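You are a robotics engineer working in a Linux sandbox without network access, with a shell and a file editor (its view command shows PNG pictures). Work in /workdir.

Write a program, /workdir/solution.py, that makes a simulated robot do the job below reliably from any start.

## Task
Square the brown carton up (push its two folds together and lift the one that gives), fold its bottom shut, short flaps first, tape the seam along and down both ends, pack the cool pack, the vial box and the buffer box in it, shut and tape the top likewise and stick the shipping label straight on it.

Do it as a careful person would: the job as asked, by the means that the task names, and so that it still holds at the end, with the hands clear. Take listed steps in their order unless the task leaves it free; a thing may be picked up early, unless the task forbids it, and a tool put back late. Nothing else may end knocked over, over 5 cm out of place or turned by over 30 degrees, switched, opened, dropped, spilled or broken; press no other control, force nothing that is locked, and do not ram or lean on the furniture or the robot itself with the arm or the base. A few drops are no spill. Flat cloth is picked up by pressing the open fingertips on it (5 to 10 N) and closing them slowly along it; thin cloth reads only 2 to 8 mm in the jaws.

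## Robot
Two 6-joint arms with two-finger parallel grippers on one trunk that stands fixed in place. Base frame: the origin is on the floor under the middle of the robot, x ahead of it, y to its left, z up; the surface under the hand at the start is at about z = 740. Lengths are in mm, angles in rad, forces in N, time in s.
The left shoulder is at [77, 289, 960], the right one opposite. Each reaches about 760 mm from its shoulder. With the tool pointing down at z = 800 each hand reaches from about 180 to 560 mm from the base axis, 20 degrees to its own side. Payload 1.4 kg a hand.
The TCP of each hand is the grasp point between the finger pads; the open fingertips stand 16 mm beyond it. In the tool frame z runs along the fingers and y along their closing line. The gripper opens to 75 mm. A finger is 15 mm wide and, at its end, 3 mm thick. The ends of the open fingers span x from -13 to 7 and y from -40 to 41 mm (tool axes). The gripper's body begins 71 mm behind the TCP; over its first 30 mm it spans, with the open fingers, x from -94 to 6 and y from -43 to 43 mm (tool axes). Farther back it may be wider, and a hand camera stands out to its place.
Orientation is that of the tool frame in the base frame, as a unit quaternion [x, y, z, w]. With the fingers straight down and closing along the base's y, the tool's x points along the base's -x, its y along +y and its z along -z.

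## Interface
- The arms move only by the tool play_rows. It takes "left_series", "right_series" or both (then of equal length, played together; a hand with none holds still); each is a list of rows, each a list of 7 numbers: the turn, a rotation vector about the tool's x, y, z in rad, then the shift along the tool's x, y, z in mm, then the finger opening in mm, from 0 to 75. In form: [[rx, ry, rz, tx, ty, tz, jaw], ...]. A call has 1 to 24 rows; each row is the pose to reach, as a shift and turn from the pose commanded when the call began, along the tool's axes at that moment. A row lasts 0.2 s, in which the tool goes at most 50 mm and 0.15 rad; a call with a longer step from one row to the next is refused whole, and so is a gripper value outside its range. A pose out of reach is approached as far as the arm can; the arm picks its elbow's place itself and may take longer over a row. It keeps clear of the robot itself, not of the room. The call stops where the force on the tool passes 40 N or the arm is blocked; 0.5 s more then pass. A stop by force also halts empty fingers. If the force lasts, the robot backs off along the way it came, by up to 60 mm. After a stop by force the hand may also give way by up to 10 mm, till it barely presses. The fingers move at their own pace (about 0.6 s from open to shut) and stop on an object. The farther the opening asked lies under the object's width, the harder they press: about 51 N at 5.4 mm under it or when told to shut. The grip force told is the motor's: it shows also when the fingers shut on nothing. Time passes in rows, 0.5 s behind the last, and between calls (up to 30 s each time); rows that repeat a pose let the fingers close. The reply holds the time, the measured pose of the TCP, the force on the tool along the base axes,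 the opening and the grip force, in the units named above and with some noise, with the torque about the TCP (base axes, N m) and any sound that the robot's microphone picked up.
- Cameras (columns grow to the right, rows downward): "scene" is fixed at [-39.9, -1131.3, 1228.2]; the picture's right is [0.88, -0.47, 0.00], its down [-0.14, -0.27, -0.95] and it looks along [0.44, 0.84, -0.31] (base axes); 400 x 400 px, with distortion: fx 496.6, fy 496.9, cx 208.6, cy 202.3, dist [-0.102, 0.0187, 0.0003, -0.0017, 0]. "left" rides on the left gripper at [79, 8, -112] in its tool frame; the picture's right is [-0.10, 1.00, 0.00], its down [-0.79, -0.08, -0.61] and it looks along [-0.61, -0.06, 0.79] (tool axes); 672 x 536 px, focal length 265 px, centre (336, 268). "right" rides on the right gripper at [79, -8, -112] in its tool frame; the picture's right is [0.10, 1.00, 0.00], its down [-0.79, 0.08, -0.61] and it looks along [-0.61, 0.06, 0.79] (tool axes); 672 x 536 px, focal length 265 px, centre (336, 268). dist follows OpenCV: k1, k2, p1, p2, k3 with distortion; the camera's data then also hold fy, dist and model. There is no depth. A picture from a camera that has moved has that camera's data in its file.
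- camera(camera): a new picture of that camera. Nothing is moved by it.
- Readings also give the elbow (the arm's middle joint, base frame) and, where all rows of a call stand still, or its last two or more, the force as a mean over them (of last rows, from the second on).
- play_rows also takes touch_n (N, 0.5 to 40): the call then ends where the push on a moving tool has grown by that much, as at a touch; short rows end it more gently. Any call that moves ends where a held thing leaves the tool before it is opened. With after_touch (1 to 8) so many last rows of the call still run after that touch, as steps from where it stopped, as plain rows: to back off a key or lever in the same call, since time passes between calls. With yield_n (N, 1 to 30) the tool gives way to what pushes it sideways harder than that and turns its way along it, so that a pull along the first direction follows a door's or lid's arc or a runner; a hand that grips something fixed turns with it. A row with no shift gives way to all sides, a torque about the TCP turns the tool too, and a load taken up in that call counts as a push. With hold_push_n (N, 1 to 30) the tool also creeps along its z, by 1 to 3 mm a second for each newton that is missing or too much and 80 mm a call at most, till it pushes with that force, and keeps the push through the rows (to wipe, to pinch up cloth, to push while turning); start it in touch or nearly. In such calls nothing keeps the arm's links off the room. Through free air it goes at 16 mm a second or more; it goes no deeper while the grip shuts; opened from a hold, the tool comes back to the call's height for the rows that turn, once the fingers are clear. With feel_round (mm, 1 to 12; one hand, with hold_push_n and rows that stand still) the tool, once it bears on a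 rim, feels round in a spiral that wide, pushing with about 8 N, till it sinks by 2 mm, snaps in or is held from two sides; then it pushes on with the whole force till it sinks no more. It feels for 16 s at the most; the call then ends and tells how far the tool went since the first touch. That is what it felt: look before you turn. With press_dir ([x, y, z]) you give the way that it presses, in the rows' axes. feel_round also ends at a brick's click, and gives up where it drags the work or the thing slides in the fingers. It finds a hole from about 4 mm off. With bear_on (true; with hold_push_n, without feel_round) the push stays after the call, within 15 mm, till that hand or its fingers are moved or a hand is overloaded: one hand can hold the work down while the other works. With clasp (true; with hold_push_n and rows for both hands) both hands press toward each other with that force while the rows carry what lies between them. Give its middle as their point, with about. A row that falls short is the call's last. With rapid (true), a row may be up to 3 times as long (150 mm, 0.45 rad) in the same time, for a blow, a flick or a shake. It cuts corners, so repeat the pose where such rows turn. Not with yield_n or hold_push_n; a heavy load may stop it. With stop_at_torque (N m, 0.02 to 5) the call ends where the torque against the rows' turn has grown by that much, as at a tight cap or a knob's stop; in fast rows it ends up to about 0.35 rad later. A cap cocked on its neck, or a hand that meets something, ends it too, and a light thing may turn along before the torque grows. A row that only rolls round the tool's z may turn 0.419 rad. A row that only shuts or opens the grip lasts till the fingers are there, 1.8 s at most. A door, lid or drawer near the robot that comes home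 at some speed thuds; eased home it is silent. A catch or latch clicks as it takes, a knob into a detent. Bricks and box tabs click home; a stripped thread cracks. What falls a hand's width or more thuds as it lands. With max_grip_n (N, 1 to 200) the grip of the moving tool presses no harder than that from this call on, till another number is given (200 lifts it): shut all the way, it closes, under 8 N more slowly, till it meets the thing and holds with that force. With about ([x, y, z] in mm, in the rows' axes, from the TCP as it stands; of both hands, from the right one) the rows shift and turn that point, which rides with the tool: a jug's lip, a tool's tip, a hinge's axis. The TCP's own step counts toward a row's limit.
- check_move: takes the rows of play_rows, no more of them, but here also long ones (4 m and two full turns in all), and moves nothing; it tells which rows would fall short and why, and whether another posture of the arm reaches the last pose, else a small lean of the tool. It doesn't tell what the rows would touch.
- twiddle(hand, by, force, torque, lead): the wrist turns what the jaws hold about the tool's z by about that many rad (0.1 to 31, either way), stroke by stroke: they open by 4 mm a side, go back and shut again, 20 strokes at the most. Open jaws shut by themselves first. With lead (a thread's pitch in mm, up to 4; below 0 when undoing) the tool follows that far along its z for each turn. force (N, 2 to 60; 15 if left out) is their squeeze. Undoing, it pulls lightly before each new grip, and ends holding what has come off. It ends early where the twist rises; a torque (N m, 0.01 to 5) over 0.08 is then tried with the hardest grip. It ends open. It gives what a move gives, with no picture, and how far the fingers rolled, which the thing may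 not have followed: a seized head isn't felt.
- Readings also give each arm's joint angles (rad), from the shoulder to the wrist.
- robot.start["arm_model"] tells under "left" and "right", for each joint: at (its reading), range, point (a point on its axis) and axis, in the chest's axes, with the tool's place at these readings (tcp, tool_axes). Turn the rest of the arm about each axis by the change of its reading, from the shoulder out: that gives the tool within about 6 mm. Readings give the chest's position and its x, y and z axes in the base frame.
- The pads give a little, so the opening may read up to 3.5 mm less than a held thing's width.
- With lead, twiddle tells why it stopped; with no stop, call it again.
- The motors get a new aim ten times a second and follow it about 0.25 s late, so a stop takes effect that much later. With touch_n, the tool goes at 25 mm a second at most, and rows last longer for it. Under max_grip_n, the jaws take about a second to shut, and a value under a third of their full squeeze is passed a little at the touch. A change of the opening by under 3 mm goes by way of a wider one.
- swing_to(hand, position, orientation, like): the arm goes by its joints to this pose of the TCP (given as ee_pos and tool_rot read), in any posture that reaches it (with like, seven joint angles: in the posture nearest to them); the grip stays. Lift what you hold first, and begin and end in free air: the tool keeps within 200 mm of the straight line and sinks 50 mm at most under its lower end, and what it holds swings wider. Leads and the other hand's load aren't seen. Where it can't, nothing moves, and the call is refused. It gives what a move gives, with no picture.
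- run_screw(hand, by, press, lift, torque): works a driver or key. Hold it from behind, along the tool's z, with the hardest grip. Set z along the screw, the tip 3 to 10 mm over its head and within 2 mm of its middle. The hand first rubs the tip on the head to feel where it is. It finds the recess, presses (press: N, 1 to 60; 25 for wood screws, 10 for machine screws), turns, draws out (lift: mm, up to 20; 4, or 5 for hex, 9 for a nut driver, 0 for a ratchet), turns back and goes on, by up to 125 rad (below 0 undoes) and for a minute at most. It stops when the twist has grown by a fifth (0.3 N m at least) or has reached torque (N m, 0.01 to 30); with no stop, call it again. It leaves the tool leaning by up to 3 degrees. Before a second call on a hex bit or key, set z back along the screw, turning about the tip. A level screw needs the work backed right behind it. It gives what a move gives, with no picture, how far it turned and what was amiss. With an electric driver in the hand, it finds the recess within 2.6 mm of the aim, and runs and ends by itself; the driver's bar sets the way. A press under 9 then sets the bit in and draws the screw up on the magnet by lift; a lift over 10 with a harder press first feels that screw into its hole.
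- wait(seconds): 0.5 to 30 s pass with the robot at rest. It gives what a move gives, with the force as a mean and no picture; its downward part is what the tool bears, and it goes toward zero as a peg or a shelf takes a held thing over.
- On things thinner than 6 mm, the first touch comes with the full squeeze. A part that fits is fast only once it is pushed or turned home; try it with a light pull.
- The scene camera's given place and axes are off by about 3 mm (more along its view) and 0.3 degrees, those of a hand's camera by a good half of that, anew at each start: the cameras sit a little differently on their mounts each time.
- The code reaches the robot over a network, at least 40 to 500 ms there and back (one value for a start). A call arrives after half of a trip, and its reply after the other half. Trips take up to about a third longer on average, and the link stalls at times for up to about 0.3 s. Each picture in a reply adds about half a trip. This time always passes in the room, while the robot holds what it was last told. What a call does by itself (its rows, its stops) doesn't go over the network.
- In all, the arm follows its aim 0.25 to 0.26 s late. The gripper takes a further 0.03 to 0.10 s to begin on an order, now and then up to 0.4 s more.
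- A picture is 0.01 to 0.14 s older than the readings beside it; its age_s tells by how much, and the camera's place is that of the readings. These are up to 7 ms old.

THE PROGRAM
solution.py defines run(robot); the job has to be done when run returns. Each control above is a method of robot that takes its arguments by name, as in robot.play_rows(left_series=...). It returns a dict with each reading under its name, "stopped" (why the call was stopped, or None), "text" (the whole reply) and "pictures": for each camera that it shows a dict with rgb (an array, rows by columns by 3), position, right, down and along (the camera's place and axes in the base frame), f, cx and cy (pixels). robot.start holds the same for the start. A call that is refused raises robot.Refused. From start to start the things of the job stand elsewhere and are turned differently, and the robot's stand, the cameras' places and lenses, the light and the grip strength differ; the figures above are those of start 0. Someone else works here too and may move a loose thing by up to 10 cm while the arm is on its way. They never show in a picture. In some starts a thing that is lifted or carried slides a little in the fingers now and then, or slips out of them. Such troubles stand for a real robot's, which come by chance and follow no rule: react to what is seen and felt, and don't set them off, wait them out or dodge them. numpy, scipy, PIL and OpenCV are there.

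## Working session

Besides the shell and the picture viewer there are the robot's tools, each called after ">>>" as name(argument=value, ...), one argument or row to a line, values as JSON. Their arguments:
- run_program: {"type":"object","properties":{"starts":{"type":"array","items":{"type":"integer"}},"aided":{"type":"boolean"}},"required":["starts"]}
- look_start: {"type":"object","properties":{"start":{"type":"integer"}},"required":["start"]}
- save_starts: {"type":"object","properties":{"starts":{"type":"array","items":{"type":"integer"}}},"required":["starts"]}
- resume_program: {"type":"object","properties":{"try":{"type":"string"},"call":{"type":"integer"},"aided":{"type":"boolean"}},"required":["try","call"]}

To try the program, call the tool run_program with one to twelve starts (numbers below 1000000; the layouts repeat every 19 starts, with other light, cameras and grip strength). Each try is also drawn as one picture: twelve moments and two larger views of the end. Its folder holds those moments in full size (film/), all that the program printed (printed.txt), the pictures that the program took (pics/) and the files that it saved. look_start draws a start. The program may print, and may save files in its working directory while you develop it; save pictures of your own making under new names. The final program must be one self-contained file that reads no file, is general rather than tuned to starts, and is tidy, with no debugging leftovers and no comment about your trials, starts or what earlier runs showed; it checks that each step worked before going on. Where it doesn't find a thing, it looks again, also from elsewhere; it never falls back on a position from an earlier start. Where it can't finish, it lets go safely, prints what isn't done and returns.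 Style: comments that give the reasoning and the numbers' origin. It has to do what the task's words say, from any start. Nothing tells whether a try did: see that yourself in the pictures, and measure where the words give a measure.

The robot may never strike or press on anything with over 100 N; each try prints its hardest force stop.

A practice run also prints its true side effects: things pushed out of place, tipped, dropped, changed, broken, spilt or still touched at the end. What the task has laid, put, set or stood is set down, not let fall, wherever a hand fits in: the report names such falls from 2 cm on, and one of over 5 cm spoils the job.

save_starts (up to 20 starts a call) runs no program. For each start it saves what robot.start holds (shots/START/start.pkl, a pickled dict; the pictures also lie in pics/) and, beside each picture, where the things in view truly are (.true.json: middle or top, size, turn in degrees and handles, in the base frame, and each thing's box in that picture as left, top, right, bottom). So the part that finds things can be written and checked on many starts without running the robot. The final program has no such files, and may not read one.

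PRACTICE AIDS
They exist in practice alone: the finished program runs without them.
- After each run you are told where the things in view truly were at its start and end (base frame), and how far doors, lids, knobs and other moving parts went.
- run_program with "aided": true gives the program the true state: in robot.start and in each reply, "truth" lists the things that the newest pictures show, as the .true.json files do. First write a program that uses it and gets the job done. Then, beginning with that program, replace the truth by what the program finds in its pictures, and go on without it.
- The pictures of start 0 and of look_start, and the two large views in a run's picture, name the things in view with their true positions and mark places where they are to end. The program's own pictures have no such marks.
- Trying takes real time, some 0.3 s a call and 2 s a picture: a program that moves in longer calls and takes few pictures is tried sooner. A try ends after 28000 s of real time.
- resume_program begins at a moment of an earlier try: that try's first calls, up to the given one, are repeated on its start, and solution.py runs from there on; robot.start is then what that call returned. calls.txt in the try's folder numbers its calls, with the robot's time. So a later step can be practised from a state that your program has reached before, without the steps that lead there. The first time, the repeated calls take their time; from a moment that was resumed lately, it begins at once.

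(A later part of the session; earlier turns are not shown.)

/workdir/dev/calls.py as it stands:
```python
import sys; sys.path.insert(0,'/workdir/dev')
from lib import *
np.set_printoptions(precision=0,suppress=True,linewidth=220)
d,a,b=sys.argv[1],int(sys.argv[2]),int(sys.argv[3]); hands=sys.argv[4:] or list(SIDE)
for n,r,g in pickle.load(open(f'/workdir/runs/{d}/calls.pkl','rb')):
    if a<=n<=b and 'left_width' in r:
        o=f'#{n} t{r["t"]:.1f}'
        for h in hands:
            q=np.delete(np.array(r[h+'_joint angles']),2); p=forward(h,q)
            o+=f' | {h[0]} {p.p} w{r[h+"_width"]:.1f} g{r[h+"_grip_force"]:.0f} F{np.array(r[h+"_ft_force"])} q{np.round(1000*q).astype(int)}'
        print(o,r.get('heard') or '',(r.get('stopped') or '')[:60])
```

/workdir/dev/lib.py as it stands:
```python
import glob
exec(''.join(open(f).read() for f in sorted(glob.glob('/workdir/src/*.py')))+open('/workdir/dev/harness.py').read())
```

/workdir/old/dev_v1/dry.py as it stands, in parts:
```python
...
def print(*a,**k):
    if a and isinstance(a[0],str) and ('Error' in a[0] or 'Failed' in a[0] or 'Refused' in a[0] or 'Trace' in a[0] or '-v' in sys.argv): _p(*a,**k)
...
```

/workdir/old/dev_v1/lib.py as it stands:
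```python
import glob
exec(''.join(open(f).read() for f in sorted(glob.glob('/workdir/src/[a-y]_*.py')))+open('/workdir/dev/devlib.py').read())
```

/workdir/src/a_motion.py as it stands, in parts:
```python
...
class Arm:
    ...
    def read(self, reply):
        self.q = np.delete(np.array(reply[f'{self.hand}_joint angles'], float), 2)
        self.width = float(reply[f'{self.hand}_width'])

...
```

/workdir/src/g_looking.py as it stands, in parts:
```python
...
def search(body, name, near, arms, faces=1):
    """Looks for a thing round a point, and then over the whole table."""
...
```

>>> run_program(
  starts=[7,3,6,11],
  aided=true,
)

```text
start 7: the program ran to its end; ended at 788 s after 410 calls; force stops 0; side effects: none; picture: runs/074_start7/film.png
truly, at the start (base frame, mm): brown carton middle [415.0, 75.0, 742.0], turned -90.0 degrees; cool pack middle [554.0, 380.0, 752.0], turned 157.0 degrees; brown carton inside top [370.0, 75.0, 818.0], turned -90.0 degrees; vial box middle [370.0, 260.0, 760.0], turned -2.0 degrees; buffer box middle [502.0, 255.0, 758.0], turned -47.0 degrees; shipping label middle [600.0, -225.0, 815.0], turned -90.0 degrees; brown carton back bottom flap middle [326.0, -75.0, 751.0], turned to 0.0 degrees (shut 90.0, open 0.0); brown carton left bottom flap middle [330.0, 110.0, 748.0], turned to 0.0 degrees (shut 90.0, open 0.0); brown carton back wall middle [415.0, -75.0, 751.0], turned to 178.0 degrees (shut 90.0, open 0.0); brown carton front bottom flap middle [326.0, 75.0, 742.0], turned to 0.0 degrees (shut 90.0, open 0.0); brown carton left wall middle [415.0, 110.0, 748.0], turned to 2.0 degrees (shut 90.0, open 0.0); brown carton back top flap middle [504.0, -75.0, 751.0], turned to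 0.0 degrees (shut 90.0, open 0.0); brown carton left top flap middle [500.0, 110.0, 748.0], turned to 0.0 degrees (shut 90.0, open 0.0); brown carton front top flap middle [504.0, 75.0, 742.0], turned to 0.0 degrees (shut 90.0, open 0.0); red tape gun middle [439.0, -351.0, 769.0], turned 10.0 degrees; label feeder middle [626.0, -225.0, 777.0], turned -90.0 degrees
truly, at the end (base frame, mm): brown carton middle [290.0, 16.0, 866.0], turned -118.0 degrees; cool pack middle [554.0, 380.0, 752.0], turned 157.0 degrees; vial box middle [332.0, 301.0, 760.0], turned 45.0 degrees; buffer box middle [502.0, 255.0, 758.0], turned -47.0 degrees; shipping label middle [600.0, -225.0, 815.0], turned -90.0 degrees; red tape gun middle [438.0, -353.0, 769.0], turned 10.0 degrees; brown carton right wall middle [306.0, -119.0, 866.0], turned to 89.9 degrees (shut 90.0, open 0.0); brown carton right bottom flap middle [324.0, -85.0, 915.0], turned to 87.2 degrees (shut 90.0, open 0.0); brown carton left wall middle [410.0, 79.0, 866.0], turned to 89.9 degrees (shut 90.0, open 0.0); brown carton right top flap middle [306.0, -119.0, 782.0], turned to -0.0 degrees (shut 90.0, open 0.0); brown carton left bottom flap middle [392.0, 45.0, 915.0], turned to 87.2 degrees (shut 90.0, open 0.0); brown carton back bottom flap middle [399.0, -41.0, 940.0], turned to 53.0 degrees (shut 90.0, open 0.0); brown carton back wall middle [426.0, -55.0, 866.0], turned to 90.1 degrees (shut 90.0, open 0.0); rotor bucket middle [575.0, -650.0, 784.0], turned -95.0 degrees; brown carton left top flap middle [410.0, 79.0, 782.0], turned to 0.0 degrees (shut 90.0, open 0.0); brown carton front bottom flap middle [317.0, 2.0, 940.0], turned to 52.9 degrees (shut 90.0, open 0.0)
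truly, parts that move: brown carton back bottom flap turns from 90 (shut) to 0 (open) degrees: 0 at the start, -5.1 to 90.3 on the way, 53 at the end; brown carton left bottom flap turns from 90 (shut) to 0 (open) degrees: 0 at the start, 0 to 143.4 on the way, 87.2 at the end; brown carton back wall turns from 90 (shut) to 0 (open) degrees: 178 at the start, 45 to 178 on the way, 90.1 at the end; brown carton front bottom flap turns from 90 (shut) to 0 (open) degrees: 0 at the start, -1.5 to 90.3 on the way, 52.9 at the end; brown carton left wall turns from 90 (shut) to 0 (open) degrees: 2 at the start, 2 to 135 on the way, 89.9 at the end; brown carton back top flap turns from 90 (shut) to 0 (open) degrees: 0 at the start, -2.9 to 9.1 on the way, 1.8 at the end; brown carton left top flap turns from 90 (shut) to 0 (open) degrees: 0 at the start, 0 to 0 on the way, 0 at the end; brown carton front top flap turns from 90 (shut) to 0 (open) degrees: 0 at the start, -11.3 to 7.8 on the way, -0.3 at the end
Trouble: the move was stopped: stopped in row 4 (left hand): the held thing left the tool; the commanded pose is now the measured one
Trouble: the move was stopped: stopped in row 3 (right hand): the arm was blocked (hand on something outside); the commanded pose is now the measured one
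Trouble: the move was stopped: stopped in row 3 (right hand): the arm was blocked (hand on something outside); the commanded pose is now the measured one
Trouble: the right arm does not reach [ 234. -305. 1137.]
Not done: shutting and taping its bottom; turning it over; packing the three items; shutting and taping its top; sticking the label on

start 3: the program ran to its end; ended at 484 s after 256 calls; force stops 0; side effects: none; picture: runs/074_start3/film.png
truly, at the start (base frame, mm): brown carton middle [415.0, -25.0, 742.0], turned -90.0 degrees; cool pack middle [505.0, 304.0, 752.0], turned -60.0 degrees; brown carton inside top [370.0, -25.0, 818.0], turned -90.0 degrees; vial box middle [415.0, 123.0, 760.0], turned 2.0 degrees; buffer box middle [621.0, 170.0, 758.0], turned -95.0 degrees; shipping label middle [600.0, -325.0, 815.0], turned -90.0 degrees; brown carton back bottom flap middle [326.0, -175.0, 751.0], turned to 0.0 degrees (shut 90.0, open 0.0); brown carton front bottom flap middle [326.0, -25.0, 742.0], turned to 0.0 degrees (shut 90.0, open 0.0); brown carton back wall middle [415.0, -175.0, 751.0], turned to 178.0 degrees (shut 90.0, open 0.0); brown carton left bottom flap middle [330.0, 10.0, 748.0], turned to 0.0 degrees (shut 90.0, open 0.0); brown carton left wall middle [415.0, 10.0, 748.0], turned to 2.0 degrees (shut 90.0, open 0.0); brown carton back top flap middle [504.0, -175.0, 751.0], turned to 0.0 degrees (shut 90.0, open 0.0); brown carton front top flap middle [504.0, -25.0, 742.0], turned to 0.0 degrees (shut 90.0, open 0.0); brown carton left top flap middle [500.0, 10.0, 748.0], turned to 0.0 degrees (shut 90.0, open 0.0); red tape gun middle [439.0, -451.0, 769.0], turned 10.0 degrees; label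 feeder middle [626.0, -325.0, 777.0], turned -90.0 degrees
truly, at the end (base frame, mm): brown carton middle [383.0, 25.0, 742.0], turned -88.0 degrees; cool pack middle [505.0, 304.0, 752.0], turned -60.0 degrees; vial box middle [308.0, 254.0, 760.0], turned 89.0 degrees; buffer box middle [621.0, 170.0, 758.0], turned -95.0 degrees; shipping label middle [600.0, -325.0, 815.0], turned -90.0 degrees; red tape gun middle [439.0, -451.0, 769.0], turned 10.0 degrees; brown carton left wall middle [379.0, 128.0, 818.0], turned to 83.3 degrees (shut 90.0, open 0.0); brown carton left bottom flap middle [294.0, 125.0, 818.0], turned to 0.0 degrees (shut 90.0, open 0.0); brown carton right bottom flap middle [302.0, -98.0, 818.0], turned to 0.0 degrees (shut 90.0, open 0.0); brown carton left top flap middle [464.0, 130.0, 818.0], turned to 1.3 degrees (shut 90.0, open 0.0); brown carton right wall middle [387.0, -96.0, 818.0], turned to 83.3 degrees (shut 90.0, open 0.0); label feeder middle [626.0, -325.0, 777.0], turned -90.0 degrees; brown carton right top flap middle [472.0, -93.0, 818.0], turned to -0.0 degrees (shut 90.0, open 0.0); brown carton back wall middle [383.0, 8.0, 894.0], turned to 96.7 degrees (shut 90.0, open 0.0); brown carton back bottom flap middle [294.0, 5.0, 894.0], turned to 0.0 degrees (shut 90.0, open 0.0)
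truly, parts that move: brown carton back bottom flap turns from 90 (shut) to 0 (open) degrees: 0 at the start, 0 to 0 on the way, 0 at the end; brown carton front bottom flap turns from 90 (shut) to 0 (open) degrees: 0 at the start, 0 to 0.2 on the way, 0.2 at the end; brown carton back wall turns from 90 (shut) to 0 (open) degrees: 178 at the start, 45 to 178 on the way, 96.7 at the end; brown carton left bottom flap turns from 90 (shut) to 0 (open) degrees: 0 at the start, 0 to 0 on the way, 0 at the end; brown carton left wall turns from 90 (shut) to 0 (open) degrees: 2 at the start, 2 to 135 on the way, 83.3 at the end; brown carton back top flap turns from 90 (shut) to 0 (open) degrees: 0 at the start, 0 to 0 on the way, 0 at the end; brown carton front top flap turns from 90 (shut) to 0 (open) degrees: 0 at the start, 0 to 0.1 on the way, 0.1 at the end; brown carton left top flap turns from 90 (shut) to 0 (open) degrees: 0 at the start, 0 to 1.4 on the way, 1.3 at the end
Trouble: the right arm does not reach [384.   5. 824.]
Trouble: the right arm does not reach [383.   5. 830.]
Trouble: the right arm does not reach [383.   3. 836.]
Not done: squaring the carton up; shutting and taping its bottom; turning it over; packing the three items; shutting and taping its top; sticking the label on

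start 6: the program ran to its end; ended at 621 s after 361 calls; force stops 0; side effects: none; picture: runs/074_start6/film.png
truly, at the start (base frame, mm): brown carton middle [365.0, -142.0, 742.0], turned -105.0 degrees; cool pack middle [276.0, 215.0, 752.0], turned 59.0 degrees; brown carton inside top [321.0, -131.0, 818.0], turned -105.0 degrees; vial box middle [282.0, 71.0, 760.0], turned 60.0 degrees; buffer box middle [427.0, 134.0, 758.0], turned 61.0 degrees; shipping label middle [538.0, -436.0, 815.0], turned -101.0 degrees; brown carton back wall middle [327.0, -288.0, 751.0], turned to 178.0 degrees (shut 90.0, open 0.0); brown carton back bottom flap middle [241.0, -265.0, 751.0], turned to 0.0 degrees (shut 90.0, open 0.0); brown carton left wall middle [373.0, -108.0, 748.0], turned to 2.0 degrees (shut 90.0, open 0.0); brown carton front bottom flap middle [279.0, -120.0, 742.0], turned to 0.0 degrees (shut 90.0, open 0.0); brown carton back top flap middle [413.0, -310.0, 751.0], turned to 0.0 degrees (shut 90.0, open 0.0); brown carton left bottom flap middle [291.0, -87.0, 748.0], turned to 0.0 degrees (shut 90.0, open 0.0); brown carton front top flap middle [451.0, -165.0, 742.0], turned to 0.0 degrees (shut 90.0, open 0.0); brown carton left top flap middle [456.0, -130.0, 748.0], turned to 0.0 degrees (shut 90.0, open 0.0); leaflet middle [640.0, -85.0, 873.0], turned -98.0 degrees; red tape gun middle [337.0, -520.0, 769.0], turned 0.0 degrees
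truly, at the end (base frame, mm): brown carton middle [294.0, -3.0, 866.0], turned -105.0 degrees; cool pack middle [276.0, 215.0, 752.0], turned 59.0 degrees; vial box middle [253.0, -459.0, 760.0], turned 42.0 degrees; buffer box middle [500.0, 236.0, 758.0], turned -90.0 degrees; shipping label middle [538.0, -436.0, 815.0], turned -101.0 degrees; red tape gun middle [338.0, -520.0, 769.0], turned 0.0 degrees; brown carton right wall middle [339.0, -132.0, 866.0], turned to 89.5 degrees (shut 90.0, open 0.0); brown carton right bottom flap middle [349.0, -97.0, 924.0], turned to 73.9 degrees (shut 90.0, open 0.0); label feeder middle [563.0, -441.0, 777.0], turned -101.0 degrees; brown carton right top flap middle [339.0, -132.0, 782.0], turned to 0.0 degrees (shut 90.0, open 0.0); brown carton left wall middle [397.0, 84.0, 866.0], turned to 89.5 degrees (shut 90.0, open 0.0); brown carton left bottom flap middle [387.0, 49.0, 923.0], turned to 74.9 degrees (shut 90.0, open 0.0); brown carton back bottom flap middle [442.0, -44.0, 955.0], turned to 0.5 degrees (shut 90.0, open 0.0); brown carton left top flap middle [397.0, 84.0, 782.0], turned to 0.0 degrees (shut 90.0, open 0.0); brown carton back wall middle [442.0, -44.0, 866.0], turned to 90.5 degrees (shut 90.0, open 0.0); brown carton front bottom flap middle [295.0, -4.0, 955.0], turned to 1.4 degrees (shut 90.0, open 0.0)
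truly, parts that move: brown carton back wall turns from 90 (shut) to 0 (open) degrees: 178 at the start, 45 to 178 on the way, 90.5 at the end; brown carton back bottom flap turns from 90 (shut) to 0 (open) degrees: 0 at the start, -2.3 to 10.9 on the way, 0.5 at the end; brown carton left wall turns from 90 (shut) to 0 (open) degrees: 2 at the start, 2 to 135 on the way, 89.5 at the end; brown carton front bottom flap turns from 90 (shut) to 0 (open) degrees: 0 at the start, -1.9 to 11 on the way, 1.4 at the end; brown carton back top flap turns from 90 (shut) to 0 (open) degrees: 0 at the start, -0.6 to 2.7 on the way, 0.1 at the end; brown carton left bottom flap turns from 90 (shut) to 0 (open) degrees: 0 at the start, 0 to 142.7 on the way, 74.9 at the end; brown carton front top flap turns from 90 (shut) to 0 (open) degrees: 0 at the start, -4 to 0.6 on the way, 0.3 at the end; brown carton left top flap turns from 90 (shut) to 0 (open) degrees: 0 at the start, 0 to 0 on the way, 0 at the end
Trouble: a hand does not get to its place
Trouble: the move was stopped: stopped in row 3 (right hand): the arm was blocked (hand on something outside); the commanded pose is now the measured one
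Trouble: the move was stopped: stopped in row 3 (right hand): the arm was blocked (hand on something outside); the commanded pose is now the measured one
Trouble: the move was stopped: stopped in row 3 (right hand): the arm was blocked (hand on something outside); the commanded pose is now the measured one
Not done: shutting and taping its bottom; turning it over; packing the three items; shutting and taping its top; sticking the label on

start 11: the program ran to its end; ended at 684 s after 386 calls; force stops 0; side effects: none; picture: runs/074_start11/film.png
truly, at the start (base frame, mm): brown carton middle [326.0, 18.0, 742.0], turned -90.0 degrees; cool pack middle [325.0, 331.0, 752.0], turned 95.0 degrees; brown carton inside top [282.0, 18.0, 818.0], turned -90.0 degrees; vial box middle [238.0, 208.0, 760.0], turned -103.0 degrees; buffer box middle [509.0, -86.0, 758.0], turned -110.0 degrees; shipping label middle [546.0, -297.0, 815.0], turned -112.0 degrees; brown carton back wall middle [326.0, -131.0, 751.0], turned to 178.0 degrees (shut 90.0, open 0.0); brown carton back bottom flap middle [238.0, -132.0, 751.0], turned to 0.0 degrees (shut 90.0, open 0.0); brown carton left wall middle [326.0, 54.0, 748.0], turned to 2.0 degrees (shut 90.0, open 0.0); brown carton left bottom flap middle [241.0, 53.0, 748.0], turned to 0.0 degrees (shut 90.0, open 0.0); brown carton back top flap middle [415.0, -131.0, 751.0], turned to 0.0 degrees (shut 90.0, open 0.0); brown carton left top flap middle [411.0, 54.0, 748.0], turned to 0.0 degrees (shut 90.0, open 0.0); brown carton front bottom flap middle [237.0, 18.0, 742.0], turned to 0.0 degrees (shut 90.0, open 0.0); brown carton front top flap middle [415.0, 18.0, 742.0], turned to 0.0 degrees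 (shut 90.0, open 0.0); red tape gun middle [339.0, -401.0, 769.0], turned 5.0 degrees; label feeder middle [570.0, -307.0, 777.0], turned -112.0 degrees
truly, at the end (base frame, mm): brown carton middle [269.0, -12.0, 866.0], turned -105.0 degrees; cool pack middle [325.0, 331.0, 752.0], turned 95.0 degrees; brown carton inside top [343.0, -32.0, 911.0], turned -105.0 degrees; vial box middle [449.0, 331.0, 760.0], turned 135.0 degrees; buffer box middle [395.0, -501.0, 758.0], turned -180.0 degrees; shipping label middle [546.0, -297.0, 815.0], turned -112.0 degrees; red tape gun middle [338.0, -405.0, 769.0], turned 4.0 degrees; brown carton right wall middle [313.0, -141.0, 866.0], turned to 89.0 degrees (shut 90.0, open 0.0); brown carton right bottom flap middle [323.0, -106.0, 924.0], turned to 73.9 degrees (shut 90.0, open 0.0); label feeder middle [570.0, -307.0, 777.0], turned -112.0 degrees; brown carton right top flap middle [313.0, -141.0, 782.0], turned to -0.0 degrees (shut 90.0, open 0.0); brown carton left wall middle [372.0, 75.0, 866.0], turned to 89.0 degrees (shut 90.0, open 0.0); brown carton back bottom flap middle [416.0, -55.0, 955.0], turned to 0.5 degrees (shut 90.0, open 0.0); brown carton left bottom flap middle [362.0, 39.0, 922.0], turned to 76.0 degrees (shut 90.0, open 0.0); rotor bucket middle [475.0, -700.0, 784.0], turned -95.0 degrees; brown carton back wall middle [416.0, -55.0, 866.0], turned to 91.0 degrees (shut 90.0, open 0.0)
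truly, parts that move: brown carton back wall turns from 90 (shut) to 0 (open) degrees: 178 at the start, 45 to 178 on the way, 91 at the end; brown carton back bottom flap turns from 90 (shut) to 0 (open) degrees: 0 at the start, -1.3 to 11.2 on the way, 0.5 at the end; brown carton left wall turns from 90 (shut) to 0 (open) degrees: 2 at the start, 2 to 135 on the way, 89 at the end; brown carton left bottom flap turns from 90 (shut) to 0 (open) degrees: 0 at the start, 0 to 144.2 on the way, 76 at the end; brown carton back top flap turns from 90 (shut) to 0 (open) degrees: 0 at the start, -1.2 to 1.8 on the way, 0.1 at the end; brown carton left top flap turns from 90 (shut) to 0 (open) degrees: 0 at the start, 0 to 0 on the way, 0 at the end; brown carton front bottom flap turns from 90 (shut) to 0 (open) degrees: 0 at the start, -1.1 to 11.3 on the way, 0.3 at the end; brown carton front top flap turns from 90 (shut) to 0 (open) degrees: 0 at the start, -4.7 to 0.7 on the way, 0.3 at the end
Trouble: the move was stopped: stopped in row 3 (right hand): the arm was blocked (hand on something outside); the commanded pose is now the measured one
Trouble: the move was stopped: stopped in row 3 (right hand): the arm was blocked (hand on something outside); the commanded pose is now the measured one
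Trouble: the move was stopped: stopped in row 3 (right hand): the arm was blocked (hand on something outside); the commanded pose is now the measured one
Not done: shutting and taping its bottom; turning it over; packing the three items; shutting and taping its top; sticking the label on
```

```bash
cd /workdir && cat > dev/lg.sh <<'E'
#!/bin/bash
# lg.sh RUN START [from-call] [to-call]
awk -v a=${3:-72} -v b=${4:-9999} '{n=substr($1,2)+0; if(n>=a && n<=b) print}' /workdir/runs/$1_start$2/log.txt | grep -v "pick True\|> pick\|> put\|= refind\|> let_go" | sed 's/the move was stopped: //; s/; the commanded pose is now the measured one//; s/  */ /g' | cut -c1-${W:-210}
E
chmod +x dev/lg.sh; dev/lg.sh 074 7 73 360; dev/lg.sh 074 3 120 200
```

```text
#79 t172 = search [ 595.3 -224.5] -0.2° s0.95 | err [-4.7 0.5] -0.2°
#79 t172 places [388. 0. 740.] [378. -85. 740.]@0
#79 t172 carton [413.3 76.6] -0.3° s1.00 | err [-1.7 1.6] -0.3°
#79 t172 tape gun [ 435. -349.4] 10.0° s0.99 | err [-4. 1.6] -0.0°
#79 t172 label [ 595.3 -224.5] -0.2° s0.95 | err [-4.7 0.5] -0.2°
#79 t172 cool pack [562.3 380.1] 157.3° s0.73 | err [8.3 0.1] 0.3°
#79 t172 vial box [369.3 262.4] 177.8° s0.89 | err [-0.7 2.4] -0.2°
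#79 t172 buffer box [501.2 256.4] 132.5° s0.86 | err [-0.8 1.4] -0.5°
#79 t172 STEP square_up
#79 t172 > drag [378. -85. 740.]@0
#82 t182 confirm carton s0.99 [0.6 0.3] 0.0° s0.98 [-0.2 -0. ] 0.1° s0.99 [1.2 0.5] -0.1° || err [-1.7 1.6] -0.3°
#118 t250 STOPPED stopped in row 4 (left hand): the held thing left the tool
#120 t252 FAILED stopped in row 4 (left hand): the held thing left the tool play:429 < move:433 < pick:1521 < park:2420 < <genexpr>:2476 < clear_one:2476 < make_room:2497 < square_up:2538
#122 t257 > review 
#150 t309 > review 
#163 t336 > push_folds_together [380. 1. 740.]@1
#166 t341 confirm carton s1.00 [1. 0.3] 0.1° s1.00 [-0. 0.3] 0.0° s0.99 [1.5 0.2] 0.2° || err [-1.6 1.4] 0.1°
#181 t367 = push_folds_together 110.09648809626513
#181 t367 > raise_walls [380. 1. 740.]@1 1 110.09648809626513 15 150
#193 t400 = measure (from 190) lying [383.7 15.4] 1.8° s0.95 sk -5.9 fl [-1. -1. -2. -1.] | err [-1.8 1.9 -0. ] -0.5° walls 84.0 b 0,0,0,0 t 0,0,0,0
#193 t400 STEP seal_bottom
#193 t400 > clasp 
#197 t409 confirm carton s0.93 [ 0.2 -0. ] 0.1° s0.96 [-0.5 -1. ] 0.1° s0.89 [-0.2 -0.5] 0.5° || err [-1.8 1.9 -0. ] -0.5
#209 t436 = measure (from 205) stilts [387.9 -5.1] 1.6° s0.77 sk 2.8 fl [-3. -7. 0. -0.] | err [-2.1 -4.6 0.4] 0.0° walls 88.5 b 0,0,0,0 t 0,0,0,0
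#212 t439 = measure (from 209) stilts [386.7 -10.7] 1.5° s0.82 sk 7.9 fl [-4. 13. 26. -1.] | err [ -3.3 -10.2 0.4] 0.0° walls 88.5 b 0,0,0,0 t 0,0,0,0
#212 t439 > fold_short_flaps 152
#215 t443 confirm carton s0.82 [-0.1 11.4] -0.7° s0.79 [0.7 8.2] -0.0° s0.90 [ 9.3 14.3] -5.5° || err [ -3.3 -10.2 0.4] 0
#226 t464 = measure (from 223) stilts [387.3 -16.8] 3.1° s0.94 sk 0.3 fl [93. 94. -1. -3.] | err [-4.7 -2.3 0.2] -1.0° walls 87.4 b 76,73,-1,-1 t 0,0,0,1
#226 t464 > fold_long_flaps False
#229 t470 confirm carton s0.85 [2.8 3.1] 0.4° s0.79 [3.9 4.3] 1.3° s0.96 [ 2.8 -1. ] 0.1° || err [-4.7 -2.3 0.2] -1.0
#241 t490 STOPPED stopped in row 3 (right hand): the arm was blocked (hand on something outside)
#243 t492 FAILED stopped in row 3 (right hand): the arm was blocked (hand on something outside) play:429 < press:463 < follow:470 < bend:1892 < fold_long_flaps:1923 < seal:2067 < seal_bottom:2571
#253 t510 = measure (from 250) stilts [375.6 -19.1] -5.6° s0.94 sk -3.0 fl [96. 93. 0. -1.] | err [-3.9 5.4 0.1] 0.3° walls 89.2 b 75,73,0,0 t 0,0,0,0
#256 t512 = measure (from 253) stilts [375.9 -19.3] -5.6° s0.87 sk -3.9 fl [99. 92. 0. -2.] | err [-3.6 5.2 -0.1] 0.3° walls 89.2 b 75,73,0,0 t 0,0,0,0
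#256 t512 > fold_long_flaps False
#259 t518 confirm carton s0.85 [ 1.7 -6.3] -0.1° s0.75 [ 2.9 -3.9] -0.2° s0.95 [ 0.5 -9.1] -0.1° || err [-3.6 5.2 -0.1] 0.3°
#271 t537 STOPPED stopped in row 3 (right hand): the arm was blocked (hand on something outside)
#273 t539 FAILED stopped in row 3 (right hand): the arm was blocked (hand on something outside) play:429 < press:463 < follow:470 < bend:1892 < fold_long_flaps:1923 < seal:2067 < seal_bottom:2571
#283 t556 = measure (from 280) stilts [360.8 -27.3] -13.9° s0.87 sk -4.5 fl [100. 92. -1. -2.] | err [-3.2 3.7 -0.2] -0.5° walls 89.0 b 75,73,0,0 t 0,0,0,0
#286 t559 = measure (from 283) stilts [360.8 -26.4] -13.8° s0.95 sk -4.0 fl [103. 92. -1. -1.] | err [-3.2 4.6 -0.3] -0.4° walls 89.0 b 75,73,0,0 t 0,0,0,0
#286 t559 > fold_long_flaps False
#289 t564 confirm carton s0.89 [ 0.9 -5.1] 0.2° s0.85 [ 2.8 -3.9] 0.3° s0.96 [-1.1 -7.9] 0.2° || err [-3.2 4.6 -0.3] -0.4
#304 t589 > tape_half 
#319 t616 gauge [ 0.9 -0.1 1.5] (array([-4.9, 1. , -1.6]), 92) 21.9
#342 t665 = measure (from 338) stilts [342. -14.8] -20.7° s0.79 sk -2.9 fl [66. 65. 47. -5.] | err [-2.5 3.2 -0.4] -0.6° walls 89.2 b 87,86,47,-3 t 0,0,1,1
#342 t665 > fold_long_flaps False
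#345 t672 confirm carton s0.86 [-0.1 -2.3] -0.0° s0.82 [ 3.2 -2.6] 0.0° s0.84 [-2. -2.6] -0.0° || err [-2.5 3.2 -0.4] -0.6
#360 t697 > tape_half 
#121 t241 > review 
#134 t264 > search label [ 600.2 -324.5 740. ] 1
#138 t274 = search [ 600. -328.1] 0.1° s0.97 | err [ 0. -3.1] 0.1°
#138 t274 > push_folds_together [385. -12. 740.]@1
#141 t279 confirm carton s1.00 [-0.2 0.5] 0.2° s0.99 [-0.3 0.7] 0.2° s1.00 [-0.2 0.4] 0.2° || err [ 0.4 -4.1] -0.3°
#156 t302 = push_folds_together 109.85800536357375
#156 t302 > raise_walls [385. -12. 740.]@1 1 109.85800536357375 15 150
#168 t333 = measure (from 165) lying [383.9 2.5] 1.6° s0.93 sk -6.7 fl [-0. 0. -0. -1.] | err [-0.1 -3.5 -0.1] 0.1° walls 83.4 b 0,0,0,0 t 0,0,0,0
#168 t333 > bend_again 150
#172 t342 confirm carton s0.94 [ 0.4 -0.7] -0.2° s0.99 [-5.6 -3.2] -1.6° s0.95 [0.4 0.8] 0.1° || err [-0.1 -3.5 -0.1] 0.1°
#178 t350 > raise_walls [384. 11. 740.]@2 1.0 114.84591557154975 80.265951831052 150
#183 t360 FAILED the right arm does not reach [384. 5. 824.] reach:299 < press:462 < raise_walls:1712 < bend_again:1725 < square_up:2549
#190 t371 = measure (from 187) lying [383.2 5.4] 1.9° s0.93 sk -6.7 fl [-1. 0. 0. -1.] | err [-0.3 -3.6 -0.2] 0.1° walls 83.3 b 0,0,0,0 t 1,0,0,0
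#190 t371 > bend_again 150
#194 t380 confirm carton s0.88 [ 0.7 -0.1] -0.2° s0.99 [-5.9 -3. ] -2.0° s0.93 [0.7 1.7] 0.1° || err [-0.3 -3.6 -0.2] 0.1°
#200 t388 > raise_walls [383. 14. 740.]@2 1.0 115.18528456258359 80.2934555138856 150
```

```bash
cd /workdir && grep -n "^def " old/dev_v1/steps.py | tr '\n' ' '; python3 - <<'E'
import re
s=open('/workdir/old/dev_v1/steps.py').read()
for m in re.finditer(r'^def (\w+).*?(?=^def |\Z)',s,re.S|re.M):
    if re.search('long|flap|bar|track|follow',m.group(1)) and 'short' not in m.group(1): print(m.group(0))
E
python3 dev/calls.py 074_start7 229 242
```

```text
2:def tr(b,k): return b.robot.truth['brown carton'+(' '+k if k else '')] 3:def lying_frame(b): 5:def carry(a,q): return a.effort(q,(0,0,a.load[0]),a.load[1]) if getattr(a,'load',None) else 0 6:def drive(b,plans,jaws=None,**o): 16:def track(b,plans,chunk=2,gain=.6,most=8,free=None,jaws=None,lag=99,**o): 33:def both(b,lp,rp,step=30,jaws=None,**o): 35:def relax(b,*arms): 37:def leaning(F,p,side=0,back=0,spin=0,tip=TIP): 40:def drag(b,G): 49:def square(b,peak=150): 90:def clasp_pose(hand,C,phi,gap=0,beta=32): 95:def quarter(b,C,C2,top=165): 109:def finger(B,p,lean,side,out=None,tip=TIP): 113:def box_frame(b): 115:def flaps(b,end): return [tr(b,f'{k} {end} flap')['now'] for k in ('left','right','front','back')] 116:def short_flaps(b,B,peak,end,t0=0,hold=0,r=52): 133:def bar_axes(az,slope,roll): return rz(rad(az))@ry(rad(slope))@rx(rad(roll))@ry(-rad(45))@axes(-Z,X) 134:def flap_point(s,t,r,d,y): 137:def long_flaps(b,B,end,held=False,yn=68,yf=-10): 167:def gun_frame(b): 170:def gun_at(B,y,z,al,x=0): 174:def pick_gun(b,grip): 178:def gun_truth(b,grip): 180:def put_gun(b,G,grip): 183:def roller(b,B): return B.inv()@(b.right.pose@NOSE) 184:def roll(b,B,seq,tag=''): 188:def view_pose(a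,eye,target,row=150,rolls=None): 194:def look(b,a,eye,target,row=150,jaw=75): 196:def rollq(b,B,seq): 200:def alpha(b,B): 202:def glide(b,P,n=None): 204:def regrip(dx): 207:def against(Q,point,normal,depth): 212:def steer(b,B,G,point,normal,turn,squeeze=4.5): 224:def turn_box(b,B,centre): 229:def hold_pose(B,y=68,off=0): Q=bar_axes(-135,4,28); return B@Pose(vec(1,y,2+off)-Q@ON,Q) 230:def hold_box(b,B): 233:def tape_pass(b,B,end=25): 244:def station(): Q=rz(rad(70)); return Pose(vec(420,-400,TABLE)-Q@(37,8,0),Q) 245:def gun_down(b,B): 248:def gun_up(b,B): 253:def wall_frame(b): 255:def item_pose(b,name): 257:def pack(b,name,B,x,y,floor,tilt,lean,tipz): 269:def label_frame(b): 272:def pinch(F,p,pitch): 274:def peel(b,pitch=35,depth=15): 281:def label_truth(b,B): 283:def dab(B,x,y,off=0,lean=32): return leaning(B,(x,y,off),lean,0) 284:def lay(b,B,x=-35): def track(b,plans,chunk=2,gain=.6,most=8,free=None,jaws=None,lag=99,**o):
    """like drive, but between short calls adds the force that the lag shows to be missing (not along `free`)"""
    n=len(next(iter(plans.values()))[0])
    i=waits=0
    while i<n:
        part={a:(p[i:i+chunk] if not waits else [p[i:i+chunk][-1]]*len(p[i:i+chunk]),np.broadcast_to(np.array(f,float),(n,3))[i:i+chunk]+getattr(a,'fx',0),at) for a,(p,f,at) in plans.items()}
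        why=drive(b,part,jaws and {a:np.broadcast_to(j,n)[i:i+chunk] for a,j in jaws.items()},**o)
        if why: return why
        worst=0
        for a,(p,f,at) in part.items():
            T=np.array([load_torque(a.hand,a.q,forward(a.hand,a.q)@at,e) for e in np.eye(3)]); C=1000*(T/STIFFNESS)@T.T
            e=a.meant@at-a.pose@at
            if free is None: d=np.linalg.solve(C,e)
            else: U=np.linalg.svd([free])[2][1:]; d=U.T@np.linalg.solve(U@C@U.T,U@e)
            fx=getattr(a,'fx',0)+gain*d; a.fx=fx*min(1,most/np.linalg.norm(fx)); worst=max(worst,np.linalg.norm(e if free is None else U@e))
        if worst>lag and waits<3: waits+=1
        else: i+=chunk; waits=0

def flaps(b,end): return [tr(b,f'{k} {end} flap')['now'] for k in ('left','right','front','back')]

def bar_axes(az,slope,roll): return rz(rad(az))@ry(rad(slope))@rx(rad(roll))@ry(-rad(45))@axes(-Z,X)

def flap_point(s,t,r,d,y):
    t=rad(t); return vec(s*(75-r*np.sin(t)+d*np.cos(t)),y,3.7+r*np.cos(t)+d*np.sin(t))
ON=vec(-37,0,-11)

def long_flaps(b,B,end,held=False,yn=68,yf=-10):
    L,R=b.left,b.right; MID=vec(-50,0,-24); AT={L:ON,R:vec(6,10,-16)}
    st=lambda:f'{flaps(b,end)} {th(b)} {box_frame(b).p} {deg(box_frame(b).yaw):.1f}'
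    def bar(z,y=0):
        Q=rz(rad(22))@rx(rad(45))@axes(-Z,Y); return B@Pose(vec(2,y+8,z)-Q@MID,Q)
    def at(a,t,off=0):
        if a is L: Q=bar_axes(np.interp(t,(65,88),(-128,-135)),np.interp(t,(45,72,88),(17,12,4)),np.interp(t,(50,80),(35,28)))
        else: Q=ry(-rad(np.interp(t,(45,72),(39,43))))@rx(rad(40))@axes(-Z,-Y)
        s=-SIDE[a.hand]; return B@Pose(flap_point(s,t,75.8,2,yn if a is L else yf)+(s*off*.3,0,off)-Q@AT[a],Q)
    def force(a,t):
        return B.R@(SIDE[a.hand]*np.interp(t,(0,12,30,50,75),(2,4.5+(a is R),3+(a is R),2,0)),0,-np.interp(t,(0,30,50,75,90),(8,8,6,6,16 if a is L else 5))-(a is R))
    def go(ts,*arms):
        track(b,{a:([at(a,t) for t in ts],[force(a,t) for t in ts],AT[a]) for a in arms},chunk=3,gain=.5,most=4,free=Z); show(b,*arms,tag=f'{ts[-1]} '+st()+str([a.fx for a in arms]))
        if any(flaps(b,end)[2+(a is R)]<ts[-1]-25 for a in arms): raise Failed('jam')
    def touch(*arms): drive(b,{a:([at(a,0,o) for o in (8,3,0,0,0)],[force(a,0)*k*vec(k,1,1) for k in (0,.1,.4,.7,1)],AT[a]) for a in arms}); print('touch',st())
    if held:
        b.play({R:R.arc(R.eased(bar(85,-170))),L:L.arc(L.eased(at(L,0,25)+(0,90,10)))},jaws={L:0,R:0})
        both(b,[L.eased(at(L,0,22)+(0,20,0)),at(L,0,14)],[R.eased(bar(75,-30)),bar(45)],20); b.settle(L,R); L.b0,R.b0=L.bias.copy(),R.bias.copy()
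        zs=np.linspace(40,-18,10); drive(b,{R:([bar(z) for z in zs],[(0,0,-f) for f in np.interp(zs,(-18,25),(9,0))],MID)}); show(b,R,tag=st())
        touch(L); go(np.linspace(2,44,13),L)
        b.play({R:R.line([bar(0),bar(12,-5),bar(16,-110),R.eased(bar(30,-190)),R.eased(bar(85,-200))],15)},biases={R:np.zeros(6)}); relax(b,R); print('bar out',st())
        b.swing(R,R.eased(at(R,0,30)+(0,-110,15))); b.move(R,R.eased(at(R,0,30)),at(R,0,14),step=20); b.settle(R); R.b0=R.bias.copy()
        touch(R); go(np.linspace(2,44,10),R)
    else:
        b.play({a:a.arc(a.eased(at(a,0,30)+(0,100*SIDE[a.hand],15))) for a in (L,R)},jaws={L:0,R:0})
        both(b,[L.eased(at(L,0,30)),at(L,0,14)],[R.eased(at(R,0,30)),at(R,0,14)],20); b.settle(L,R); L.b0,R.b0=L.bias.copy(),R.bias.copy()
        touch(L,R); go(np.linspace(2,20,6),L,R); go(np.linspace(24,44,6),L,R)
    go(np.linspace(48,76,9),L,R); L.fx*=0; R.fx*=0
    ts=np.r_[np.linspace(78,90,6),90,90]; drive(b,{L:([at(L,t) for t in ts],[force(L,t) for t in ts],ON),R:([at(R,min(t,82)) for t in ts],(0,0,-4),AT[R])}); print(st())
    drive(b,{R:([at(R,82,o) for o in (0,5,15,30)],[(0,0,-f) for f in (2,0,0,0)],TIP)}); relax(b,R); b.move(R,R.eased(R.meant+(0,-160,40))); show(b,L,tag=st())

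#230 t474.1 | l [ 272.   17. 1015.] w0.3 g44 F[1. 0. 4.] q[ 574  -89 2033  688 1026 1333] | r [ 478.   -2. 1031.] w0.1 g43 F[4. 1. 2.] q[  581   192  1768   201  1218 -1150]  
#231 t475.3 | l [ 272.   16. 1014.] w0.3 g44 F[-2.  0. -1.] q[ 576  -79 2026  695 1026 1333] | r [ 477.   -1. 1021.] w0.1 g43 F[ 0. -1.  1.] q[  581   206  1784   183  1208 -1152]  
#232 t476.5 | l [ 274.   16. 1021.] w0.3 g44 F[ 0. -0. -2.] q[ 572  -94 2019  689 1023 1330] | r [ 475.   -2. 1019.] w0.1 g43 F[ 1.  0. -2.] q[  581   204  1782   201  1211 -1152]  
#233 t477.6 | l [ 272.   15. 1020.] w0.3 g44 F[-1.  0.  1.] q[ 578  -93 2023  689 1023 1335] | r [ 476.   -1. 1022.] w0.1 g43 F[ 2. -0. -2.] q[  583   202  1778   199  1213 -1152]  
#234 t479.4 | l [274.  19. 996.] w0.3 g44 F[-2. -0.  7.] q[ 567  -63 2073  649 1028 1325] | r [ 474.   -2. 1008.] w0.1 g43 F[ 3.  1. 11.] q[  586   199  1850   113  1218 -1145]  
#235 t480.8 | l [287.  19. 996.] w0.3 g43 F[-6.  1.  4.] q[ 546  -23 2035  653 1023 1306] | r [ 461.   -1. 1009.] w0.1 g42 F[5. 1. 9.] q[  607   159  1904    86  1236 -1127]  
#236 t482.2 | l [290.  19. 997.] w0.3 g43 F[-11.   2.   7.] q[ 527   19 1995  693  984 1293] | r [ 455.   -1. 1008.] w0.1 g42 F[10.  1.  8.] q[  621   134  1953    38  1258 -1124]  
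#237 t483.6 | l [298.  19. 997.] w0.3 g44 F[-15.   3.  10.] q[ 504   58 1962  707  944 1267] | r [ 450.  -10. 1008.] w0.1 g43 F[12. -0.  6.] q[  628    89  2025   -19  1304 -1119]  
#238 t485.0 | l [305.  19. 998.] w0.3 g44 F[-15.   4.  11.] q[ 485   99 1922  733  911 1241] | r [ 449.  -17. 1008.] w0.1 g43 F[13. -1.  7.] q[  637    58  2087   -84  1360 -1114]  
#239 t486.5 | l [ 306.   18. 1001.] w0.3 g44 F[-16.   5.  18.] q[ 463  138 1897  763  838 1237] | r [ 446.  -19. 1010.] w0.1 g43 F[16. -1.  6.] q[  654    33  2166  -202  1407 -1115]  
#240 t487.9 | l [ 313.   16. 1003.] w0.3 g44 F[-14.   8.  17.] q[ 438  199 1861  773  747 1223] | r [ 442.  -20. 1010.] w0.1 g43 F[15. -3.  7.] q[  670    17  2231  -302  1440 -1121]  
#241 t489.8 | l [ 311.   14. 1011.] w0.3 g43 F[-0.  2.  1.] q[ 417  284 1791  876  606 1154] | r [ 445.  -20. 1019.] w0.1 g42 F[0. 0. 2.] q[  682    19  2281  -442  1484 -1143]  stopped in row 3 (right hand): the arm was blocked (hand on 
#242 t490.8 | l [ 311.   14. 1010.] w0.3 g43 F[ 0.  0. -1.] q[ 419  284 1791  876  614 1154] | r [ 445.  -20. 1019.] w0.1 g43 F[ 0.  0. -0.] q[  681    19  2279  -440  1480 -1143]  
```

```bash
cd /workdir && sed -n 109,132p old/dev_v1/steps.py; ls old/dev_v1; grep -n "short_flaps" old/dev_v1/*.py | grep -v "def " | head; grep -l "short" runs/0[2-6]*/printed.txt | tail -20 | tr '\n' ' '; grep -h "short_flaps(b" runs/0[3-6]*/solution.py | grep -v def | sort | uniq -c | cut -c1-200; python3 dev/calls.py 074_start7 215 223
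```

```text
def finger(B,p,lean,side,out=None,tip=TIP):
    """hand leaning to its side by lean, the camera outward; tip at p in frame B"""
    R=rx(-side*rad(lean))@axes(-Z,side*Y)
    return B@Pose(vec(*p)-R@tip,R)
def box_frame(b):
    l,r=vec(*tr(b,'left wall')['centre']),vec(*tr(b,'right wall')['centre']); d=l-r; return Pose((l+r)/2+(0,0,47),rz(wrap(np.arctan2(d[1],d[0])-np.pi/2,np.pi)))
def flaps(b,end): return [tr(b,f'{k} {end} flap')['now'] for k in ('left','right','front','back')]
def short_flaps(b,B,peak,end,t0=0,hold=0,r=52):
    """B: frame in the middle of the open face at the short flaps' hinge height"""
    L,R=b.left,b.right; arms=(L,R); AT=vec(4,0,15)
    def at(a,t,off=0):
        s=SIDE[a.hand]; t=rad(t); d=3.5+off
        return finger(B,(0,s*(110-r*np.sin(t)+d*np.cos(t)),r*np.cos(t)+d*np.sin(t)),np.interp(deg(t),(100,150),(32,22)),s,tip=AT)
    def force(a,t,k):
        f=k*np.interp(t,(t0,t0+45),(.5,3)); t=rad(min(t,110)); return B.R@(0,-SIDE[a.hand]*f*np.cos(t),-f*np.sin(t))
    b.play({a:a.arc(a.eased(at(a,0,25)+(0,0,20))) for a in arms},jaws={L:30,R:30}); both(b,[at(L,t0,15)],[at(R,t0,15)],15); b.settle(L,R); L.b0,R.b0=L.bias.copy(),R.bias.copy()
    def go(ts,k=1):
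        drive(b,{a:([at(a,t) for t in ts],[force(a,t,k) for t in ts],AT) for a in arms})
    for a,c in ((t0,min(peak,70)),(min(peak,70),peak)):
        if c>a: go(np.linspace(a,c,int((c-a)/5)+2))
    print('peak',flaps(b,end),end=' ')
    while hold>0: b.take(b.robot.wait(seconds=min(hold,30))); hold-=30
    go(np.linspace(peak,max(peak-70,0),12),0)
    relax(b,L,R); both(b,[L.eased(at(L,0,25)+(0,0,20))],[R.eased(at(R,0,25)+(0,0,20))]); print('rest',flaps(b,end))
an1.py
an2.py
an3.py
an4.py
an5.py
an6.py
an7.py
an8.py
an9.py
chk.sh
devlib.py
dry.py
e1.py
e10.py
e11.py
e12.py
e13.py
e14.py
e15.py
e16.py
e17.py
e18.py
e19.py
e2.py
e20.py
e21.py
e22.py
e23.py
e24.py
e25.py
e26.py
e27.py
e28.py
e29.py
e3.py
e30.py
e31.py
e32.py
e33.py
e34.py
e35.py
e36.py
e4.py
e40.py
e5.py
e6.py
e7.py
e8.py
e9.py
exp_cal.py
hand.py
kin.py
kin0.py
lib.py
log.py
mk.sh
steps.py
old/dev_v1/e14.py:7:            short_flaps(b,box_frame(b),peak,'bottom',min(min(flaps(b,'bottom')[:2]),69),hold)
old/dev_v1/e16.py:4:        snap(b,'scene'); short_flaps(b,box_frame(b),152,'bottom',hold=15); print(b.robot.n); long_flaps(b,box_frame(b),'bottom'); snap(b,'scene'); snap(b,'right'); snap(b,'left')
old/dev_v1/e32.py:7:        short_flaps(b,box_frame(b),103,'top'); print('call',b.robot.base+b.robot.n); snap(b,'scene')
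runs/068_start1/printed.txt runs/068_start11/printed.txt runs/068_start14/printed.txt runs/068_start18/printed.txt runs/068_start6/printed.txt runs/068_start9/printed.txt       1         short_flaps(b,box_frame(b),103,'top'); print('call',b.robot.base+b.robot.n); snap(b,'scene')
      1         snap(b,'scene'); short_flaps(b,box_frame(b),152,'bottom',hold=15); print(b.robot.n); long_flaps(b,box_frame(b),'bottom'); snap(b,'scene'); snap(b,'right'); snap(b,'left')
#216 t445.8 | l [385. 118. 985.] w30.2 g0 F[1. 1. 2.] q[  387   190  1620  1049  1070 -1100] | r [ 394. -140.  987.] w30.5 g0 F[ 1. -1.  1.] q[  297   195  1614  1094   993 -1267]  
#217 t446.9 | l [385. 115. 984.] w30.2 g0 F[0. 1. 2.] q[  394   192  1620  1044  1068 -1100] | r [ 391. -139.  986.] w30.5 g0 F[-1. -1. -0.] q[  300   197  1614  1105   993 -1257]  
#218 t448.1 | l [385. 115. 984.] w30.2 g0 F[0. 1. 2.] q[  394   192  1620  1044  1068 -1100] | r [ 392. -139.  985.] w30.5 g0 F[-2.  0.  1.] q[  300   199  1616  1098   995 -1264]  
#219 t449.3 | l [384. 116. 984.] w30.2 g0 F[-0.  0.  3.] q[  394   192  1621  1044  1068 -1100] | r [ 393. -140.  986.] w30.5 g0 F[-5. -0. -3.] q[  298   197  1613  1100   993 -1265]  
#220 t453.4 | l [381.  62. 952.] w30.0 g0 F[-2.  5.  6.] q[ 546  295 1614  913 1147 -925] | r [388. -82. 958.] w30.3 g0 F[-2. -4.  5.] q[  466   257  1651   922  1065 -1065]  
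#221 t457.8 | l [384.  55. 887.] w30.0 g0 F[-1. -3.  2.] q[ 593  401 1717  742 1232 -932] | r [389. -79. 891.] w30.2 g0 F[-0.  2.  3.] q[  515   353  1770   749  1166 -1066]  
#222 t461.0 | l [387.  40. 943.] w30.0 g0 F[ 1. -2. -2.] q[ 569  314 1646  796 1112 -909] | r [387. -64. 948.] w30.2 g0 F[-1.  0. -2.] q[  494   269  1691   831  1030 -1049]  
#223 t462.6 | l [ 386.  132. 1002.] w30.0 g0 F[-3.  0. -4.] q[  346   183  1560  1138  1054 -1150] | r [ 393. -159. 1005.] w30.2 g0 F[-3.  0. -5.] q[  244   190  1545  1210   983 -1332]  
```

```bash
cd /workdir && wc -l src/*.py dev/*.py && ls runs | tail -8
```

```text
   476 src/a_motion.py
   183 src/b_room.py
   165 src/c_sight.py
   256 src/d_shapes.py
   120 src/e_calibration.py
   184 src/f_finding.py
   105 src/g_looking.py
   101 src/h_handling.py
   339 src/i_carton.py
   140 src/j_tape.py
   127 src/k_packing.py
    93 src/l_label.py
   213 src/m_plan.py
   150 src/z_job.py
    11 dev/calls.py
     9 dev/crop.py
    57 dev/data.py
    70 dev/devlib.py
    71 dev/dry.py
   133 dev/harness.py
     2 dev/lib.py
    18 dev/mont.py
     2 dev/sub.py
  3025 total
072_start7
073_start26
073_start45
073_start7
074_start11
074_start3
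074_start6
074_start7
```

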